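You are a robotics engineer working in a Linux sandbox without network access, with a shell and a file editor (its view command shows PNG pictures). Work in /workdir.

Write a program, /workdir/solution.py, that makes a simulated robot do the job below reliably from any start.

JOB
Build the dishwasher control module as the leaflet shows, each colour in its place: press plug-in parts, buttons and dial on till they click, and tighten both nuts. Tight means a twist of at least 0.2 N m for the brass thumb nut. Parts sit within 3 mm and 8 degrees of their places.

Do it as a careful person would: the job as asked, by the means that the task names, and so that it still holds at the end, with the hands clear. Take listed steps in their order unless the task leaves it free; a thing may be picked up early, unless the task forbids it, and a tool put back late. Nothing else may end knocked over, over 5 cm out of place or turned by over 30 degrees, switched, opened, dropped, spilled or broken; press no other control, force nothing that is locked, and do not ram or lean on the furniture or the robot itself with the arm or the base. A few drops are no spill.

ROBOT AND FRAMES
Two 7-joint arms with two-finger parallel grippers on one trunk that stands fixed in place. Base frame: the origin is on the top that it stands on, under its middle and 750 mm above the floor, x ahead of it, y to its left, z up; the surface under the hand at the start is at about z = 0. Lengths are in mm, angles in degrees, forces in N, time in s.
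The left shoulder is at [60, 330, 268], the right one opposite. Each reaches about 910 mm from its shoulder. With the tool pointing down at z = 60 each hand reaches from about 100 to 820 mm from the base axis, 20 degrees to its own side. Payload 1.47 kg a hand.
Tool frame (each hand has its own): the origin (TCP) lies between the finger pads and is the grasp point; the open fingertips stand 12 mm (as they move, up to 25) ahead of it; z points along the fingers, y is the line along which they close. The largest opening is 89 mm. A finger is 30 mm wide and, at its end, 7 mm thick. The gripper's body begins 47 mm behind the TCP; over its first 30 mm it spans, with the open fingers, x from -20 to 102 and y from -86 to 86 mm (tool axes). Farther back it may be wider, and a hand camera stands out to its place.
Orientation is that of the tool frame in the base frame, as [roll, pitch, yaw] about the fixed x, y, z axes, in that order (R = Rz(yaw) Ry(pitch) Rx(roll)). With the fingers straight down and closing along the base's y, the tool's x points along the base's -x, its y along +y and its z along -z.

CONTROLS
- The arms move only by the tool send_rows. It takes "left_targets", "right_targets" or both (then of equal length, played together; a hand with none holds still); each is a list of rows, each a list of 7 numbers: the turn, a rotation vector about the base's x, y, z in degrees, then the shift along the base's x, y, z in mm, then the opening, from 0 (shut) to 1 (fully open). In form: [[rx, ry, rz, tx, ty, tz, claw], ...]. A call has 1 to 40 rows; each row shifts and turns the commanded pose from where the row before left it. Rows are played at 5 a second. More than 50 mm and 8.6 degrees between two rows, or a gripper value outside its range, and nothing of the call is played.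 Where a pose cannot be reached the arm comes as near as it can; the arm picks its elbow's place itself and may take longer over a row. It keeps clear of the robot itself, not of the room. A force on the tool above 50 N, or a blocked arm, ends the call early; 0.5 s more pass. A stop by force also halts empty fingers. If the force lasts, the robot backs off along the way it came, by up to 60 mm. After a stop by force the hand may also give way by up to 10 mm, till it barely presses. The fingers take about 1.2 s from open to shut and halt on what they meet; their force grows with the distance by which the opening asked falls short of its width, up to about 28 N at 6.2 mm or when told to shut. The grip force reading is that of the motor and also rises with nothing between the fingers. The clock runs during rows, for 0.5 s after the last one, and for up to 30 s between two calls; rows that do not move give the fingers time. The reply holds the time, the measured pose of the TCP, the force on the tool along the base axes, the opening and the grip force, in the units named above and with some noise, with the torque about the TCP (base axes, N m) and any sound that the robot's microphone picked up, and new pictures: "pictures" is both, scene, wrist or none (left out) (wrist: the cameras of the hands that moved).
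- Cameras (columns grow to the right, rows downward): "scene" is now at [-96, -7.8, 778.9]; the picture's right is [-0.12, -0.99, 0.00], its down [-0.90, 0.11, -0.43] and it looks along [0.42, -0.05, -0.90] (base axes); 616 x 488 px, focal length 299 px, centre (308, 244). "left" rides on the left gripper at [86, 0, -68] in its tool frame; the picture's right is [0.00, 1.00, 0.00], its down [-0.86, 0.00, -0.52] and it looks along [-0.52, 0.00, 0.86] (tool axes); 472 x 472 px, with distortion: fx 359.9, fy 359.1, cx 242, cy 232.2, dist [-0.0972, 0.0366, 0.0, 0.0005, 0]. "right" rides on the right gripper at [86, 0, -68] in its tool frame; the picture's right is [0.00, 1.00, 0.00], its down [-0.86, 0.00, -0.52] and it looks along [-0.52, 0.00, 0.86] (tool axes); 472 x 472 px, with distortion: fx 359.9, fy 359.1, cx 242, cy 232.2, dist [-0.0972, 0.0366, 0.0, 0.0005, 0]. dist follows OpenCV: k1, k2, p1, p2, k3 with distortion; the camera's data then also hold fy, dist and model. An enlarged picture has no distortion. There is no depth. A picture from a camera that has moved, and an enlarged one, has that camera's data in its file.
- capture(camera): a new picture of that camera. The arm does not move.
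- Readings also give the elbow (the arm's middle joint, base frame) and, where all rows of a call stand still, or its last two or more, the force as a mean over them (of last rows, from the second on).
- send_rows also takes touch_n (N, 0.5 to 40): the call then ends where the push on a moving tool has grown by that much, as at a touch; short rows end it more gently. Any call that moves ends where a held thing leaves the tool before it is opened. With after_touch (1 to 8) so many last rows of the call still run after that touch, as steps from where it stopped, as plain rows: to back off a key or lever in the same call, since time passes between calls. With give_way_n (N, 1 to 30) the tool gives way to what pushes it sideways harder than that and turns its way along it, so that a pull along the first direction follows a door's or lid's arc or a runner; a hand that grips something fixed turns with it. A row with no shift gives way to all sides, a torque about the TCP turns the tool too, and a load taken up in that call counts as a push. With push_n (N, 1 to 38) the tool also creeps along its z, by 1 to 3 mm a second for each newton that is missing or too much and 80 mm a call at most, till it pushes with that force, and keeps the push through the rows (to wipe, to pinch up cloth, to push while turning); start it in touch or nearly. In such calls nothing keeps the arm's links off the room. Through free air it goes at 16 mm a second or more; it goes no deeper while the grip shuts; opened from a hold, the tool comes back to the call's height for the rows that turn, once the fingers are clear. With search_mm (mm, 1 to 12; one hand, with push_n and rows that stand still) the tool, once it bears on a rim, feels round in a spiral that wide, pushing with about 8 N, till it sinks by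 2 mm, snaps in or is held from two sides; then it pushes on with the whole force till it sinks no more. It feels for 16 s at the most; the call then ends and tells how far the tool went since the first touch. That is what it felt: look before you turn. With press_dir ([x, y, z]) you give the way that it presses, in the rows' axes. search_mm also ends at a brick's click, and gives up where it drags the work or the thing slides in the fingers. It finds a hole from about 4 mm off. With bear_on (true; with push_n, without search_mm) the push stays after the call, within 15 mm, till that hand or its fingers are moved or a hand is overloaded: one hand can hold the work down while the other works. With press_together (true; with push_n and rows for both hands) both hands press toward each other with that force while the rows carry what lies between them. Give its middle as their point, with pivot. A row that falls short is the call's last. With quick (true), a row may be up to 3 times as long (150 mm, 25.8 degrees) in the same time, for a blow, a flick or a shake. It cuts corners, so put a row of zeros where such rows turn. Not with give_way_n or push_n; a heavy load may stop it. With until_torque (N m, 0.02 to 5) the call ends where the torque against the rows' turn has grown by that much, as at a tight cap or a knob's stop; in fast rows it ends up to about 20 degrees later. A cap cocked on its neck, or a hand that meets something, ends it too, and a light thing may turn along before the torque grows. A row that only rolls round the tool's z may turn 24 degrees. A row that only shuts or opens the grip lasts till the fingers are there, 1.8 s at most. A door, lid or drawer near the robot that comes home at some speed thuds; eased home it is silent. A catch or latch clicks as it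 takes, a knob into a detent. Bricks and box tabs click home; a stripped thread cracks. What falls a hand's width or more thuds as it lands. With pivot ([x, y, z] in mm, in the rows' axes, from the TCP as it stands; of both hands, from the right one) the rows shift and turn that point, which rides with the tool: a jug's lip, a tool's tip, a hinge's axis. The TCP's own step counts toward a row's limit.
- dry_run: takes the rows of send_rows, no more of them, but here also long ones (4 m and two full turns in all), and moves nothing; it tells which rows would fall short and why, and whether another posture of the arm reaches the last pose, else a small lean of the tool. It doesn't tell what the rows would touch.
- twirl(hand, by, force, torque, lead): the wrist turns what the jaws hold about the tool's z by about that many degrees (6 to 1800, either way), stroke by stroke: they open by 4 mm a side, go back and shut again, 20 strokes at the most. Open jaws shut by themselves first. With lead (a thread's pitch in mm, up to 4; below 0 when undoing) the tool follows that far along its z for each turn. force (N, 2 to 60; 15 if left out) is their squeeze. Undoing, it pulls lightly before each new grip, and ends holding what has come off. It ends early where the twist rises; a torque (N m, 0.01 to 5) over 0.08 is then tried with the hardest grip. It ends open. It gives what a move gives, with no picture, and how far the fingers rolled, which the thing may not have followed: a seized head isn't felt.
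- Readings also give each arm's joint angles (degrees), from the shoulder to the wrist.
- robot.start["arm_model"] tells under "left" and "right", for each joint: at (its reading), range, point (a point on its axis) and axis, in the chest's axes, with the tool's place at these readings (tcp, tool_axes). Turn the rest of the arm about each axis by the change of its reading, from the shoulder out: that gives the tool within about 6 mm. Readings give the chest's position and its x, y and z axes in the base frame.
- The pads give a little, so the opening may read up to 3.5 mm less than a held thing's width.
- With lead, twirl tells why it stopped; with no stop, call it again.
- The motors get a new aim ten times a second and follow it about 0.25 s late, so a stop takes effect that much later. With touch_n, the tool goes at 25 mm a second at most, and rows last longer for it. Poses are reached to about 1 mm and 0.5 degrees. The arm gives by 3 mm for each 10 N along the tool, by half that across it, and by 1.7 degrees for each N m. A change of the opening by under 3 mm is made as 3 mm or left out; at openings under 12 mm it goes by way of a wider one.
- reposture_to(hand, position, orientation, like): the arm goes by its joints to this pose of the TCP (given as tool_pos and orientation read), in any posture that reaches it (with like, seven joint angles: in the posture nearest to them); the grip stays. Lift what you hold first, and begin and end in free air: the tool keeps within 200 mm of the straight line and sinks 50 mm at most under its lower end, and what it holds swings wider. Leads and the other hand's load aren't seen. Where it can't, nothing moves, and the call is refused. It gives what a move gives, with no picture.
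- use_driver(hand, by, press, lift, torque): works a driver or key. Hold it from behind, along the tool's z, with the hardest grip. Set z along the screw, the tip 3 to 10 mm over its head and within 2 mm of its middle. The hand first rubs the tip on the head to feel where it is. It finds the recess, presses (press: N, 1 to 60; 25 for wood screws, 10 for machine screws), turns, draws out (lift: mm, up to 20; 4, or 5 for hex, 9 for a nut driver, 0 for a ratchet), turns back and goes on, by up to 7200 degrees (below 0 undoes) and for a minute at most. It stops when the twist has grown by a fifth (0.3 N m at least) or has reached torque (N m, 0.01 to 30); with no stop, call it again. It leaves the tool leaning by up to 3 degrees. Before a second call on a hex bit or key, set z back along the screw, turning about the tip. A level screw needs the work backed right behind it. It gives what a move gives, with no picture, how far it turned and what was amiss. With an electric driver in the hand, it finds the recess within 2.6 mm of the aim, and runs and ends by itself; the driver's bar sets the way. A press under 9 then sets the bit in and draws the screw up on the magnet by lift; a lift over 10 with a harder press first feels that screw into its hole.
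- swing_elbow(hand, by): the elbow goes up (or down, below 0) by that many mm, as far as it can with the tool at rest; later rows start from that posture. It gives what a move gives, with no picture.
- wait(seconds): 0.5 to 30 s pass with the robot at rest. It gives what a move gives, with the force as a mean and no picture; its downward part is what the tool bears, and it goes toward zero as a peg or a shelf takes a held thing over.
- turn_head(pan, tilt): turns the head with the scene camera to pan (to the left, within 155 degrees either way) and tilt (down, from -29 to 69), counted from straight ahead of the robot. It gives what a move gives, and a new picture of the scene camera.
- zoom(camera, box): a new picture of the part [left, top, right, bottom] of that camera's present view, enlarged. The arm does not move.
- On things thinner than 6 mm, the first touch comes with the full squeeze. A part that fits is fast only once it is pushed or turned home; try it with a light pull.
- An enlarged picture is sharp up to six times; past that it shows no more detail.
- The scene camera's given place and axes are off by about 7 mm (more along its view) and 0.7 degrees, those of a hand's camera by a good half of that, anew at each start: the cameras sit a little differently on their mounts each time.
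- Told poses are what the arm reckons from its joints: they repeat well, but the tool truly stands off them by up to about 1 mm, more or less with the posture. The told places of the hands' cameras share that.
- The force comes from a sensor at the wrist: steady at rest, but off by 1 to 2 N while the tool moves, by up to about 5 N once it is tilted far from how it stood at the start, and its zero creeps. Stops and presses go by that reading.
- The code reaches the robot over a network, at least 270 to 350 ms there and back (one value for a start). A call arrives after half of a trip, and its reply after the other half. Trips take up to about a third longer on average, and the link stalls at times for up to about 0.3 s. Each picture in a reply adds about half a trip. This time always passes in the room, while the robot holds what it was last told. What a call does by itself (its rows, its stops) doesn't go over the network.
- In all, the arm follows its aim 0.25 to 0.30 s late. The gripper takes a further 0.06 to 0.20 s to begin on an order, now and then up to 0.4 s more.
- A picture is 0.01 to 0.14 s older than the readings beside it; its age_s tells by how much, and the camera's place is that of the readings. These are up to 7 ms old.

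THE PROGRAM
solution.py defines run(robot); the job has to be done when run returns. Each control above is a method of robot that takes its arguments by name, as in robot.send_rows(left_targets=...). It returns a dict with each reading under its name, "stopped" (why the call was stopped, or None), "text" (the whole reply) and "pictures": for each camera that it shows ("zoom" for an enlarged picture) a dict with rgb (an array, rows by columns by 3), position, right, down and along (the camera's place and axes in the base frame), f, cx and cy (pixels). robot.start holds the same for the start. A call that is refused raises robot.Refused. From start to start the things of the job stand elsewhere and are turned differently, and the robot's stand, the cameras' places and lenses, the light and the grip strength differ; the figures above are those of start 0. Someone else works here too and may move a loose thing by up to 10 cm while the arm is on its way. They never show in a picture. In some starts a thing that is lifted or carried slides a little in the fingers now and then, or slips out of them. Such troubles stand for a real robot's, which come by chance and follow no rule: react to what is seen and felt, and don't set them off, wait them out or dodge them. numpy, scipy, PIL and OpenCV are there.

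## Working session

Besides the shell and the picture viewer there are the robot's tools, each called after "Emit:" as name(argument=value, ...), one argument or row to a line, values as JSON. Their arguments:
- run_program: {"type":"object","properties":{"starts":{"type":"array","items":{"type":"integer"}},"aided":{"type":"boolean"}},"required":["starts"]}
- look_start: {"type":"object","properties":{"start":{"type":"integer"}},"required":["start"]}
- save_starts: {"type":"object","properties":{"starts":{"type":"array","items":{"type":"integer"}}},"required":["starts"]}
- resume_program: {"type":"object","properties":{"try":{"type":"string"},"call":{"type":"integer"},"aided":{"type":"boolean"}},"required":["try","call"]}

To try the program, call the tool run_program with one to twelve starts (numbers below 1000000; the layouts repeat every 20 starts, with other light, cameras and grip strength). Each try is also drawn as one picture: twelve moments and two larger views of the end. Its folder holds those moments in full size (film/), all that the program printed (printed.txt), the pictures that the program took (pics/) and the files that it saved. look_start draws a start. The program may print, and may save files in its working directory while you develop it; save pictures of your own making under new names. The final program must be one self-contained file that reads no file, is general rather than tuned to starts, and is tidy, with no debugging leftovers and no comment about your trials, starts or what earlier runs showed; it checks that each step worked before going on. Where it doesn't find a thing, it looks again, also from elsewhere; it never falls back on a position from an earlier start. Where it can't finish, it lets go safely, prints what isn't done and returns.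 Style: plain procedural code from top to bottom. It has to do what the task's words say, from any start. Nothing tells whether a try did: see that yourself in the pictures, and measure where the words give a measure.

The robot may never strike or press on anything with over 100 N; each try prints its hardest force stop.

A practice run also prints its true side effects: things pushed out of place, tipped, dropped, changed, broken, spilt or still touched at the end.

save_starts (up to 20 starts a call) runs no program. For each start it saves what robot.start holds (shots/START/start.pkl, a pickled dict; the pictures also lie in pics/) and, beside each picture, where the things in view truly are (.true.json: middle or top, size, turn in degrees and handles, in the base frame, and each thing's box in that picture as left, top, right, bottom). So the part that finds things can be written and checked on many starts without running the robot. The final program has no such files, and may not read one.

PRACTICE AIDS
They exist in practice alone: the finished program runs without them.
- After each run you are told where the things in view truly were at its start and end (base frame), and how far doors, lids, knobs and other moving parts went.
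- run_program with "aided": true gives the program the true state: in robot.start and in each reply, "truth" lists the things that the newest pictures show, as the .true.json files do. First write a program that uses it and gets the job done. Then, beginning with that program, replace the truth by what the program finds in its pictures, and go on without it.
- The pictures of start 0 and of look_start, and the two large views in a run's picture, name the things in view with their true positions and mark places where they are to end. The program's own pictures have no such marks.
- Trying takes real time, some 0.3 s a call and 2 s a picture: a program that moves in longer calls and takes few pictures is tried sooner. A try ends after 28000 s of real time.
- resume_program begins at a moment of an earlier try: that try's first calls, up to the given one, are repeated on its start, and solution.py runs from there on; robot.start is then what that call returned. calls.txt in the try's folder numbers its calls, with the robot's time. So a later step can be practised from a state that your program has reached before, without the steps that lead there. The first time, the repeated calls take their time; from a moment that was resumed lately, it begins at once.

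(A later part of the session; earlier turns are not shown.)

```bash
cd /workdir && ls -la . dev dev/sol
```

```text
.:
total 40
drwxr-xr-x  7 agent agent 4096 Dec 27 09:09 .
drwxr-xr-x 22 root  root  4096 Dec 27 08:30 ..
drwxr-xr-x  3 agent agent 4096 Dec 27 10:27 dev
drwxr-xr-x  2 agent agent 4096 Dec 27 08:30 pics
drwxr-xr-x 24 agent agent 4096 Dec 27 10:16 runs
drwxr-xr-x 22 agent agent 4096 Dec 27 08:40 shots
-rw-r--r--  1 agent agent 4990 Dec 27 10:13 solution.py
drwxr-xr-x  3 agent agent 4096 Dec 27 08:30 start0

dev:
total 5712
drwxr-xr-x 3 agent agent    4096 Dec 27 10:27 .
drwxr-xr-x 7 agent agent    4096 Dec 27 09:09 ..
-rw-r--r-- 1 agent agent     362 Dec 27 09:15 allt.py
-rw-r--r-- 1 agent agent    9166 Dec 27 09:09 base.py
-rw-r--r-- 1 agent agent    1987 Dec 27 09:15 common0.py
-rw-r--r-- 1 agent agent     630 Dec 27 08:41 e1.py
-rw-r--r-- 1 agent agent    4990 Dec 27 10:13 e10.py
-rw-r--r-- 1 agent agent    1123 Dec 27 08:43 e2.py
-rw-r--r-- 1 agent agent     738 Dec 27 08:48 e3.py
-rw-r--r-- 1 agent agent    1939 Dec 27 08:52 e4.py
-rw-r--r-- 1 agent agent    1058 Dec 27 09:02 e5.py
-rw-r--r-- 1 agent agent    2611 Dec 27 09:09 e6.py
-rw-r--r-- 1 agent agent    1565 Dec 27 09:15 e7.py
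-rw-r--r-- 1 agent agent    2413 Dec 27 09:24 e8.py
-rw-r--r-- 1 agent agent    1934 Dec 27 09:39 e9.py
-rw-r--r-- 1 agent agent    2541 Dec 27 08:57 fb.py
-rw-r--r-- 1 agent agent    1379 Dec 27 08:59 fh.py
-rw-r--r-- 1 agent agent    1434 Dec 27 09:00 fh2.py
-rw-r--r-- 1 agent agent    5183 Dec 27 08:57 fitlib.py
-rw-r--r-- 1 agent agent     201 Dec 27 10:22 ld.py
-rw-r--r-- 1 agent agent    3433 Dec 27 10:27 mounts.pkl
-rw-r--r-- 1 agent agent     904 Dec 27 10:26 off.py
-rw-r--r-- 1 agent agent    1828 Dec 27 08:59 pb.pkl
-rw-r--r-- 1 agent agent     822 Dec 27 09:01 pf.pkl
-rw-r--r-- 1 agent agent     747 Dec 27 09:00 ph.pkl
-rw-r--r-- 1 agent agent     730 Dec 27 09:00 ph2.pkl
-rw-r--r-- 1 agent agent 1611257 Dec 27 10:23 s1.png
-rw-r--r-- 1 agent agent 4077602 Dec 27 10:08 s2.png
-rw-r--r-- 1 agent agent     588 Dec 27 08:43 sh.py
-rw-r--r-- 1 agent agent     798 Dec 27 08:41 sheet.py
drwxr-xr-x 2 agent agent    4096 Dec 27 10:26 sol
-rw-r--r-- 1 agent agent     606 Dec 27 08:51 t1.py
-rw-r--r-- 1 agent agent    1645 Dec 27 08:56 t2.py
-rw-r--r-- 1 agent agent     785 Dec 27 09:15 t3.py
-rw-r--r-- 1 agent agent     777 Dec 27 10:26 t4.py
-rw-r--r-- 1 agent agent     529 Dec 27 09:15 tr.py

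dev/sol:
total 32
drwxr-xr-x 2 agent agent  4096 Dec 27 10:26 .
drwxr-xr-x 3 agent agent  4096 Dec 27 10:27 ..
-rw-r--r-- 1 agent agent  9788 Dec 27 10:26 a_model.py
-rw-r--r-- 1 agent agent 11973 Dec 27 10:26 b_vision.py
```

```bash
cd /workdir && cat dev/sol/a_model.py
```

```text
"""Builds the dishwasher control module in the order of its leaflet.

Things are found with the hand cameras by fitting their edges. Lengths are in mm, angles in
degrees, and a pose is a 4 x 4 matrix in the base frame.
"""
import cv2
import numpy as np
from scipy.spatial.transform import Rotation


# ---------------------------------------------------------------------------------------------
# The kit
# ---------------------------------------------------------------------------------------------

def box(x, y, width, depth, low, high):
    """An upright block; with low equal to high, a flat rectangular mark."""
    return x, y, width, depth, low, high, False


def disc(x, y, radius, low, high):
    """An upright cylinder; with low equal to high, a flat round mark."""
    return x, y, 2 * radius, 2 * radius, low, high, True


# Small parts about their middles. "marked" is the end (1 top, -1 bottom) that bears a mark or a
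# hole, "bare" is how much of the lower end the fingers leave free.
PARTS = {
    "relay": dict(size=(20, 16, 22), marked=1, bare=8, solids=[box(0, 0, 19.7, 15.7, -10.8, 10.8)]),
    "fuse": dict(size=(12, 12, 18), marked=1, bare=8, solids=[disc(0, 0, 6, -8.7, 8.7)]),
    "buzzer": dict(size=(18, 18, 17), marked=1, bare=8, solids=[disc(0, 0, 9, -8.2, 8.2)]),
    "display": dict(size=(46, 20, 22), marked=1, bare=8, solids=[box(0, 0, 45.7, 19.7, -10.8, 10.8)]),
    "plug": dict(size=(14, 12, 18), marked=1, bare=8, solids=[box(0, 0, 13.8, 11.8, -8.9, 8.9)]),
    "nut": dict(size=(26, 26, 15), marked=0, bare=3,
                solids=[disc(0, 0, 12.7, -2.5, 6.7), disc(0, 0, 3.2, 7.5, 7.5), disc(0, 0, 8, -7.5, -2.5)]),
    "cap": dict(size=(18, 18, 13), marked=-1, bare=3, solids=[disc(0, 0, 9, -6.2, 5.8)]),
    "dial": dict(size=(28, 28, 18), marked=-1, bare=3, solids=[disc(0, 0, 13.8, -8.7, 8.2)]),
}

# The leaflet's steps: a part's name, and where its foot is to stand in the housing's frame.
PLUG_INS = [("relay", -72, 42, 22), ("relay", -38, 42, 22), ("relay", -4, 42, 22),
            ("fuse", -76, 0, 22), ("fuse", -46, 0, 22), ("buzzer", 48, 0, 22), ("display", 42, -42, 22),
            ("white plug", 32, 42, 22), ("blue plug", 58, 42, 22), ("yellow plug", 84, 42, 22)]
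NUTS = [("nut", -108, 10, 50), ("nut", 108, 10, 50)]
KNOBS = [("blue cap", -90, -42, 50.5), ("white cap", -62, -42, 50.5), ("red cap", -34, -42, 50.5),
         ("green cap", -6, -42, 50.5), ("dial", 92, -42, 50.5)]

# Colour ranges: hue (degrees), saturation, brightness (0 to 255).
COLOURS = {
    "relay": ((10, 42), (.45, 1), (70, 255)), "fuse": ((-12, 26), (.35, 1), (35, 255)),
    "buzzer": ((-180, 180), (0, .5), (0, 105)), "display": ((-180, 180), (0, .6), (0, 255)),
    "nut": ((25, 62), (.3, 1), (50, 255)), "dial": ((-180, 180), (0, .35), (45, 255)),
    "white": ((-180, 180), (0, .28), (106, 255)), "blue": ((-165, -115), (.4, 1), (50, 255)),
    "yellow": ((44, 75), (.45, 1), (80, 255)), "red": ((-18, 14), (.55, 1), (60, 255)),
    "green": ((95, 170), (.35, 1), (45, 255)),
}


def socket(name, x, y):
    width, depth, _ = PARTS[name.split()[-1]]["size"]
    is_round = width == depth
    return [(x, y, width + 5.4 + .6 * is_round, depth + 5.4 + .6 * is_round, 2, 10, is_round)]


# Large things about the middles of their undersides. Those that are carried have a "grip": its
# place, the heading of the camera beside it, its width, and a "seat" height in the housing.
STUDS = [(x, y) for _, x, y, _ in NUTS]
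STEMS = [(x, y) for _, x, y, _ in KNOBS]
LARGE = {
    "housing": dict(size=(280, 160), solids=(
        [box(0, 0, 280, 160, 0, 6)]
        + [box(0, y, 264, 2.8, 6, 24) for y in (-70.6, 70.6)]
        + [box(x, 0, 2.8, 144, 6, 24) for x in (-130.6, 130.6)]
        + [box(0, y, 200, 4, 6, 18) for y in (-42, 0, 42)]
        + [disc(x, y, 7, 6, 18) for x, y in STUDS] + [disc(x, y, 3, 18, 58) for x, y in STUDS])),
    "board": dict(size=(240, 120), grip=(0, 0, 10), heading=90, width=34, seat=18, solids=(
        [box(0, 0, 240, 120, 0, 2), box(0, 0, 34, 20, 2, 25), box(0, 0, 18, 28, 2, 21)]
        + [solid for name, x, y, _ in PLUG_INS for solid in socket(name, x, y)]
        + [disc(x, y, 3.5, 2, 2) for x, y in STUDS] + [disc(80, y, 3.5, 2, 12) for y in (6, -8)]
        + [box(x, y, 12, 12, 2, 6.7) for x, y in STEMS] + [disc(x, y, 5, 6.7, 31.5) for x, y in STEMS]
        + [disc(x, y, 3, 31.5, 42 if x > 0 else 39) for x, y in STEMS])),
    "fascia": dict(size=(264, 144), grip=(0, 8, 29), heading=0, width=12, seat=24, solids=(
        [box(0, 0, 264, 144, 0, 26), box(0, 8, 95.5, 11.6, 34, 41), box(42, -42, 44, 18, 26, 26)]
        + [disc(x, y, 3.5, 26, 26) for x, y in STUDS] + [disc(x, y, 6.4, 26, 26) for x, y in STEMS])),
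    "tray": dict(size=(280, 250), solids=(
        [box(0, 0, 280, 250, 0, 8)]
        + [box(0, y, 280, 5, 8, 11) for y in (-122.5, 122.5)]
        + [box(x, 0, 5, 250, 8, 11) for x in (-137.5, 137.5)])),
}
TRAY_TOP = 8
THREAD_PITCH = 1.0

# ---------------------------------------------------------------------------------------------
# The robot, and what the program knows as it goes
# ---------------------------------------------------------------------------------------------

HANDS = ("left", "right")
FULL_OPENING = 88.7
CAMERA_PLACE = np.array([86.4, 0, -67.5])
CAMERA_AXES = np.array([[0, 1, 0], [-.857, 0, -.5153], [-.5153, 0, .857]]).T

STATE = {}


class Setback(Exception):
    """A step went wrong in a way that looking again and retrying may mend."""


# ---------------------------------------------------------------------------------------------
# Geometry
# ---------------------------------------------------------------------------------------------

def turn(axis, angle):
    pose = np.eye(4)
    pose[:3, :3] = Rotation.from_euler(axis, angle, degrees=True).as_matrix()
    return pose


def shift(x, y, z):
    pose = np.eye(4)
    pose[:3, 3] = x, y, z
    return pose


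def inverse(pose):
    return np.linalg.inv(pose)


def carry(pose, points):
    return np.asarray(points, float) @ pose[:3, :3].T + pose[:3, 3]


def nudged(pose, step, axes):
    """The pose shifted by step[:3] and turned about its own origin by step[3:], along these axes."""
    moved = pose.copy()
    moved[:3, :3] = Rotation.from_rotvec(axes @ step[3:], degrees=True).as_matrix() @ pose[:3, :3]
    moved[:3, 3] += axes @ step[:3]
    return moved


def wrap(angle):
    return (angle + 180) % 360 - 180


def heading(vector):
    return np.degrees(np.arctan2(vector[1], vector[0]))


def lean_of(pose):
    """The angle between a thing's own z and the vertical."""
    return np.degrees(np.arccos(np.clip(pose[2, 2], -1, 1)))


def apart(pose, other):
    return np.linalg.norm(pose[:3, 3] - other[:3, 3])


def pointing(azimuth, tilt=0):
    """The tool's attitude: fingers down, camera toward the azimuth, camera side raised by the tilt."""
    return turn("z", azimuth) @ turn("y", -tilt) @ turn("x", 180)


def azimuth_of(tool):
    return heading(tool[:3, 1]) + 90


def tilt_of(tool):
    return np.degrees(np.arctan2(tool[2, 0], -tool[2, 2]))


def tip_length(opening):
    """How far the fingertips stand ahead of the TCP."""
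    return 25.4 - 9.5 * ((opening - 18) / 70.7) ** 2


def spec_of(name):
    return LARGE[name] if name in LARGE else PARTS[name.split()[-1]]


def is_round(name):
    return spec_of(name)["solids"][0][6]


def make_shape(solids, spacing):
    """Points and tangents along all edges of the solids."""
    points, tangents = [], []
    for x, y, width, depth, low, high, rounded in solids:
        ends = []
        corners = [(x + a * width / 2, y + b * depth / 2) for a, b in ((-1, -1), (1, -1), (1, 1), (-1, 1))]
        for z in {low, high}:
            if rounded:
                angles = np.linspace(0, 2 * np.pi, max(8, int(np.pi * width / spacing)), endpoint=False)
                cos, sin = np.cos(angles), np.sin(angles)
                points += list(np.c_[x + width / 2 * cos, y + width / 2 * sin, z + 0 * cos])
                tangents += list(np.c_[-sin, cos, 0 * cos])
            else:
                ends += [((*corners[k - 1], z), (*corners[k], z)) for k in range(4)]
        if not rounded:
            ends += [((*corner, low), (*corner, high)) for corner in corners]
        for start, end in np.array(ends, float):
            length = np.linalg.norm(end - start)
            count = int(length / spacing) if length > 4.5 else 0
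            points += [start + (end - start) * (k + 1) / (count + 1) for k in range(count)]
            tangents += [(end - start) / max(length, 1)] * count
    return dict(solids=np.array(solids, float), points=np.array(points), tangents=np.array(tangents),
                spacing=spacing)


def shape_of(name):
    spec = spec_of(name)
    if "shape" not in spec:
        spec["shape"] = make_shape(spec["solids"], 5 if name in LARGE else 1.5)
    return spec["shape"]


def hidden(points, eye, solids):
    """Which of the points the solids hide from the eye."""
    solids = solids[solids[:, 5] > solids[:, 4]]
    ray = (eye - points)[:, None] + 1e-9
    middle = np.c_[solids[:, :2], (solids[:, 4] + solids[:, 5]) / 2]
    half = np.c_[solids[:, 2:4], solids[:, 5] - solids[:, 4]] / 2 - .1
    offset = points[:, None] - middle
    first, second = (-half - offset) / ray, (half - offset) / ray
    enter, leave = np.minimum(first, second).max(2), np.maximum(first, second).min(2)
    a = (ray[..., :2] ** 2).sum(2)
    b = (ray[..., :2] * offset[..., :2]).sum(2)
    root = np.sqrt(np.maximum(b * b - a * ((offset[..., :2] ** 2).sum(2) - half[:, 0] ** 2), 0))
    rounded = solids[:, 6] > 0
    enter = np.where(rounded, np.maximum(enter, (-b - root) / a), enter)
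    leave = np.where(rounded, np.minimum(leave, (-b + root) / a), leave)
    return (leave > np.maximum(enter, 0)).any(1)
```

```bash
cd /workdir && cat dev/sol/b_vision.py && cat dev/off.py dev/ld.py dev/t4.py
```

```text
# ---------------------------------------------------------------------------------------------
# Pictures, and fitting shapes to them
# ---------------------------------------------------------------------------------------------

def tool_pose(hand):
    reading = STATE["reading"]
    return shift(*reading[hand + "_tool_pos"]) @ turn("xyz", reading[hand + "_orientation"])


def opening_of(hand):
    return STATE["reading"][hand + "_opening"]


def make_view(hand, picture):
    """A picture with its camera, the hand that took it, and the slopes of its colours."""
    told = shift(*picture["position"])
    axes = np.column_stack([picture["right"], picture["down"], picture["along"]])
    told[:3, :3] = Rotation.from_matrix(axes).as_matrix()
    rgb = np.asarray(picture["rgb"], np.float32)
    smooth = cv2.GaussianBlur(16 * np.sqrt(rgb), (0, 0), .7 if "dist" in picture else 1.3)
    slope_u = cv2.Sobel(smooth, cv2.CV_32F, 1, 0, scale=1 / 8)
    slope_v = cv2.Sobel(smooth, cv2.CV_32F, 0, 1, scale=1 / 8)
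    grain = np.percentile(np.sqrt((slope_u ** 2 + slope_v ** 2).sum(2)), 30)
    return dict(hand=hand, told=told, tool=tool_pose(hand), opening=opening_of(hand), rgb=rgb,
                focal=np.array([picture["f"], picture.get("fy", picture["f"])]),
                centre=np.array([picture["cx"], picture["cy"]]) - .5,
                dist=np.array(picture.get("dist", np.zeros(5)), float),
                slope_u=slope_u, slope_v=slope_v, faint=.5 + 2.5 * grain, maps={})


def eye_of(view):
    return view["told"] @ STATE["mount"][view["hand"]]


def project(view, points):
    eye = eye_of(view)
    local = (np.asarray(points, float) - eye[:3, 3]) @ eye[:3, :3]
    flat = np.clip(local[..., :2] / np.maximum(local[..., 2:], 1), -2, 2)
    square = (flat ** 2).sum(-1, keepdims=True)
    stretch = 1 + view["dist"][0] * square + view["dist"][1] * square ** 2
    return view["centre"] + view["focal"] * flat * stretch


def on_level(view, pixel, z):
    """The point at height z that this pixel shows."""
    eye = eye_of(view)
    bent = (np.asarray(pixel, float) - view["centre"]) / view["focal"]
    flat = bent
    for _ in range(5):
        square = flat @ flat
        flat = bent / (1 + view["dist"][0] * square + view["dist"][1] * square ** 2)
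    ray = eye[:3, :3] @ np.r_[flat, 1]
    return eye[:3, 3] + ray * (z - eye[2, 3]) / ray[2]


def pixels_per_mm(view, point):
    eye = eye_of(view)
    return view["focal"][0] / max((point - eye[:3, 3]) @ eye[:3, 2], 50)


def sample(image, pixels):
    pixels = np.asarray(pixels, np.float32)
    grid = pixels.reshape(len(pixels), -1, 2)
    values = cv2.remap(image, grid, None, cv2.INTER_LINEAR, borderMode=cv2.BORDER_REPLICATE)
    return values.reshape(pixels.shape[:-1] + image.shape[2:])


def in_sight(view, points, border=3):
    """Which of the points lie in the picture and not behind the gripper."""
    pixels = project(view, points)
    inside = ((pixels > border) & (pixels < len(view["rgb"]) - 1 - border)).all(1)
    half, tip = view["opening"] / 2, tip_length(view["opening"])
    gripper = [box(0, 0, 56, 190, -100, -45)]
    for side in (-1, 1):
        gripper += [box(0, side * (half + 6.5), 31, 12, -20, tip + 1),
                    box(0, side * (half + 18), 40, 36, -60, tip - 34)]
    to_tool = inverse(view["tool"])
    return inside & ~hidden(carry(to_tool, points), carry(to_tool, eye_of(view)[:3, 3]), np.array(gripper, float))


def visible_edges(view, shape, pose):
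    """The shape's edge points that the view shows, and their normals in the picture."""
    eye = carry(inverse(pose), eye_of(view)[:3, 3])
    points, tangents = [shape["points"]], [shape["tangents"]]
    for x, y, width, _, low, high, rounded in shape["solids"]:
        if rounded and high - low > 2 * shape["spacing"]:
            heights = np.arange(low + shape["spacing"], high - 1, shape["spacing"])
            toward = np.arctan2(eye[1] - y, eye[0] - x)
            spread = np.arccos(min(1, width / 2 / (np.hypot(eye[0] - x, eye[1] - y) + 1e-6)))
            for angle in (toward - spread, toward + spread):
                foot = x + width / 2 * np.cos(angle), y + width / 2 * np.sin(angle), 0
                points.append(np.outer(heights, (0, 0, 1)) + foot)
                tangents.append(np.tile((0, 0, 1), (len(heights), 1)))
    points, tangents = np.vstack(points), np.vstack(tangents)
    seen = in_sight(view, carry(pose, points))
    seen[seen] = ~hidden(points[seen], eye, shape["solids"])
    points, tangents = points[seen], tangents[seen]
    along = project(view, carry(pose, points + .1 * tangents)) - project(view, carry(pose, points))
    return points, along[:, ::-1] * (-1, 1) / (np.linalg.norm(along, axis=1, keepdims=True) + 1e-9)


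def edge_strength(view, across, along):
    """From 0 to 1: how clearly the colour changes across an edge rather than along it."""
    excess = np.maximum(np.sqrt((across ** 2).sum(-1)) - np.sqrt((along ** 2).sum(-1)), 0)
    return excess / (excess + view["faint"])


def edge_maps(view, blur):
    """Edge strength for eight directions, spread over so many pixels."""
    if blur not in view["maps"]:
        maps = []
        for angle in np.arange(8) * np.pi / 8:
            cos, sin = float(np.cos(angle)), float(np.sin(angle))
            strength = edge_strength(view, cos * view["slope_u"] + sin * view["slope_v"],
                                     cos * view["slope_v"] - sin * view["slope_u"])
            spread = cv2.GaussianBlur(cv2.dilate(strength, np.ones((blur, blur))), (0, 0), blur / 3)
            maps.append(np.pad(spread[1:-1, 1:-1], 1, constant_values=.1))
        view["maps"][blur] = np.array(maps)
    return view["maps"][blur]


def best_placing(view, shape, guesses, span, step, axes):
    """Slides each guess over a grid along two axes; gives the pose that meets the most edges."""
    line = np.arange(-span, span + step / 2, step)
    grid = np.stack(np.meshgrid(line, line), -1).reshape(-1, 2).astype(np.float32)
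    maps = edge_maps(view, 1 + 2 * int(step * pixels_per_mm(view, guesses[0][:3, 3]) / 2))
    best, best_pose = 0, guesses[0]
    for guess in guesses:
        points, normals = visible_edges(view, shape, guess)
        if len(points) < 20:
            continue
        every = 1 + len(points) // 300
        points, normals = carry(guess, points[::every]), normals[::every]
        pixels = project(view, points)
        drift = np.array([(project(view, points + axis) - pixels).ravel() for axis in axes], np.float32)
        places = (pixels + .5).astype(np.float32) + (grid @ drift).reshape(len(grid), -1, 2)
        places = places.astype(int).clip(0, maps.shape[1] - 1)
        bins = np.round(np.arctan2(normals[:, 1], normals[:, 0]) / np.pi * 8).astype(int) % 8
        scores = maps[bins, places[..., 1], places[..., 0]].mean(1)
        if scores.max() > best:
            best, best_pose = scores.max(), shift(*(grid[scores.argmax()] @ axes)) @ guess
    return best_pose


def match_edges(view, shape, pose, reach):
    """Pairs the shape's visible edge points with the picture's edges within reach (mm) of them."""
    points, normals = visible_edges(view, shape, pose)
    if len(points) < 20:
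        return None
    scale = pixels_per_mm(view, carry(pose, points.mean(0)))
    reach = max(reach * scale, 1.5)
    offsets = np.linspace(-reach - 1, reach + 1, 2 * int(2 * reach + 2) + 1)
    pixels = project(view, carry(pose, points))
    line = pixels[:, None] + offsets[:, None] * normals[:, None]
    slope_u, slope_v = sample(view["slope_u"], line), sample(view["slope_v"], line)
    cos, sin = normals[:, :1, None], normals[:, 1:, None]
    across, along = cos * slope_u + sin * slope_v, cos * slope_v - sin * slope_u
    steep, strength = np.linalg.norm(across, axis=2), edge_strength(view, across, along)[:, 1:-1]
    before, here, after = steep[:, :-2], steep[:, 1:-1], steep[:, 2:]
    merit = (here >= before) & (here > after)
    merit = merit * strength * np.sqrt(here) * np.exp(-(offsets[1:-1] / reach) ** 2)
    pick = np.arange(len(points)), merit.argmax(1)
    between = .5 * (before - after)[pick] / np.minimum((before - 2 * here + after)[pick], -1e-6)
    miss = offsets[1:-1][pick[1]] + between.clip(-1, 1) * (offsets[1] - offsets[0])
    return dict(points=points, normals=normals, pixels=pixels + miss[:, None] * normals, miss=miss,
                strength=strength[pick] * (merit[pick] > 0), reach=reach, scale=scale)


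def edge_equations(view, pose, pairs):
    """The weighted misses of paired edges, the points, and how moving a point changes its miss."""
    points = carry(pose, pairs["points"])
    pixels = project(view, points)
    miss = ((pairs["pixels"] - pixels) * pairs["normals"]).sum(1)
    slope = np.stack([((project(view, points + .1 * axis) - pixels) * pairs["normals"]).sum(1) / .1
                      for axis in np.eye(3)], 1)
    weight = pairs["strength"] / np.sqrt(1 + (3 * miss / pairs["reach"]) ** 2) / 2
    return miss * weight, points, slope * weight[:, None]


def motion_columns(points, slope, origin, axes):
    return np.c_[slope @ axes, np.radians(np.cross(points - origin, slope) @ axes)]


def fit_quality(pairs):
    """From 0 to 1: the share of a shape's edges that the picture shows just where they belong."""
    if pairs is None:
        return 0
    tolerance = max(.6 * pairs["scale"], 1.2)
    return np.mean(pairs["strength"] * np.exp(-(pairs["miss"] / tolerance) ** 2))


def refine(view, shape, pose, slack, axes=np.eye(3), reaches=(1.6, 1.2, .8, .8)):
    """Fits a nearly right pose, free by the slack in six directions; gives its quality and the pose."""
    slack, total = np.array(slack, float) + 1e-4, np.zeros(6)
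    for reach in reaches:
        pairs = match_edges(view, shape, pose, reach)
        if pairs is None:
            return 0, pose
        for _ in range(2):
            miss, points, slope = edge_equations(view, pose, pairs)
            columns = motion_columns(points, slope, pose[:3, 3], axes)
            step = np.linalg.solve(columns.T @ columns + np.diag(slack ** -2), columns.T @ miss - total / slack ** 2)
            pose, total = nudged(pose, step, axes), total + step
    return fit_quality(match_edges(view, shape, pose, reaches[-1])), pose


def fit_flat(view, shape, guess, span, angles=(0,), step=1., slack=(9, 9, 0, 0, 0, 5)):
    """Fits a shape that rests at a known height, within span of the guess and at one of these turns."""
    guesses = [nudged(guess, np.r_[0, 0, 0, 0, 0, angle], np.eye(3)) for angle in angles]
    pose = best_placing(view, shape, guesses, span, step, np.eye(3)[:2])
    return refine(view, shape, pose, slack, reaches=(1.6 * step, 1.2, .8, .8))


def calibrate(hand, views, shape, poses):
    """Works out how a hand's camera sits on its mount from several views of one thing."""
    pairs = [match_edges(view, shape, pose, 1.2) for view, pose in zip(views, poses)]
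    pose, total = poses[-1], np.zeros(12)
    slack = np.array([30, 30, 1e-3, 1e-3, 1e-3, 10, 3, 3, 3, .4, .4, .4])
    for round_ in range(16):
        if round_ in (10, 13):
            pairs = [match_edges(view, shape, pose, 1.) for view in views]
        normal, pull = np.diag(slack ** -2), -total / slack ** 2
        for view, pair in zip(views, pairs):
            miss, points, slope = edge_equations(view, pose, dict(pair, reach=pair["reach"] + 30 * .5 ** round_))
            eye = eye_of(view)
            columns = np.c_[motion_columns(points, slope, pose[:3, 3], np.eye(3)),
                            -motion_columns(points, slope, eye[:3, 3], eye[:3, :3])]
            normal, pull = normal + columns.T @ columns, pull + columns.T @ miss
        step = np.linalg.solve(normal, pull)
        pose, total = nudged(pose, step[:6], np.eye(3)), total + step
        STATE["mount"][hand] = STATE["mount"][hand] @ nudged(np.eye(4), step[6:], np.eye(3))
    return min(fit_quality(match_edges(view, shape, pose, .8)) for view in views), pose


import sys,glob,time,pickle; sys.path.insert(0,'/workdir/dev')
for f in sorted(glob.glob('/workdir/dev/sol/[a-y]_*.py')): exec(compile(open(f).read(),f,'exec'))
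from ld import loadrun; from sheet import sheet
np.set_printoptions(precision=2,suppress=True,linewidth=200)
def reset(): STATE.update(mount={h:np.eye(4) for h in HANDS},things=[],trays=[])
def V(r,c):
    STATE['reading']=r
    h=min(HANDS,key=lambda h:np.linalg.norm(np.array(r[h+'_tool_pos'])-c['position']))
    return make_view(h,c)
def draw(v,shape,pose,txt='',k=1):
    im=cv2.resize(v['rgb'][:,:,::-1].astype(np.uint8),None,fx=k,fy=k); P,_=visible_edges(v,shape,pose)
    for u,w in (project(v,carry(pose,P))+.5)*k-.5: cv2.circle(im,(int(u*16),int(w*16)),18,(255,0,255),-1,cv2.LINE_AA,4)
    cv2.putText(im,txt,(5,24),0,.8,(0,0,255),2); return im
def tw(T): return np.r_[T[:3,3],Rotation.from_matrix(T[:3,:3]).as_rotvec(degrees=True)]
import pickle,cv2,glob,numpy as np
def loadrun(run):
    L,T=pickle.load(open(glob.glob(f'/workdir/runs/{run}/log.pkl')[0],'rb'))
    for tag,r,c in L: c['rgb']=cv2.imdecode(c['rgb'],1)
    return L,T
exec(open('/workdir/dev/off.py').read())
M={}
for s in range(10):
    reset(); L,T=loadrun(f'012_start{s}'); t=[t for t in T if t['name']=='control housing'][0]
    G=shift(*t['centre'][:2],0)@turn('z',t['yaw']); sh=shape_of('housing')
    for h in HANDS:
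        t0=time.time()
        vs=[v for v in (V(r,c) for tag,r,c in L if tag in('survey','calib')) if v['hand']==h and in_sight(v,carry(G,sh['points'])).mean()>.6]
        fs=[fit_flat(v,sh,G,10,(-2,-1,0,1,2),1.5,(9,9,3,.5,.5,5)) for v in vs]
        q,p=calibrate(h,vs,sh,[f[1] for f in fs])
        print(s,h,np.array([f[0] for f in fs]),round(q,2),tw(STATE['mount'][h]),'err',tw(inverse(G)@p)[[0,1,5]],p[:2,3],round(time.time()-t0,1))
    M[s]=dict(STATE['mount'])
pickle.dump(M,open('/workdir/dev/mounts.pkl','wb'))
```

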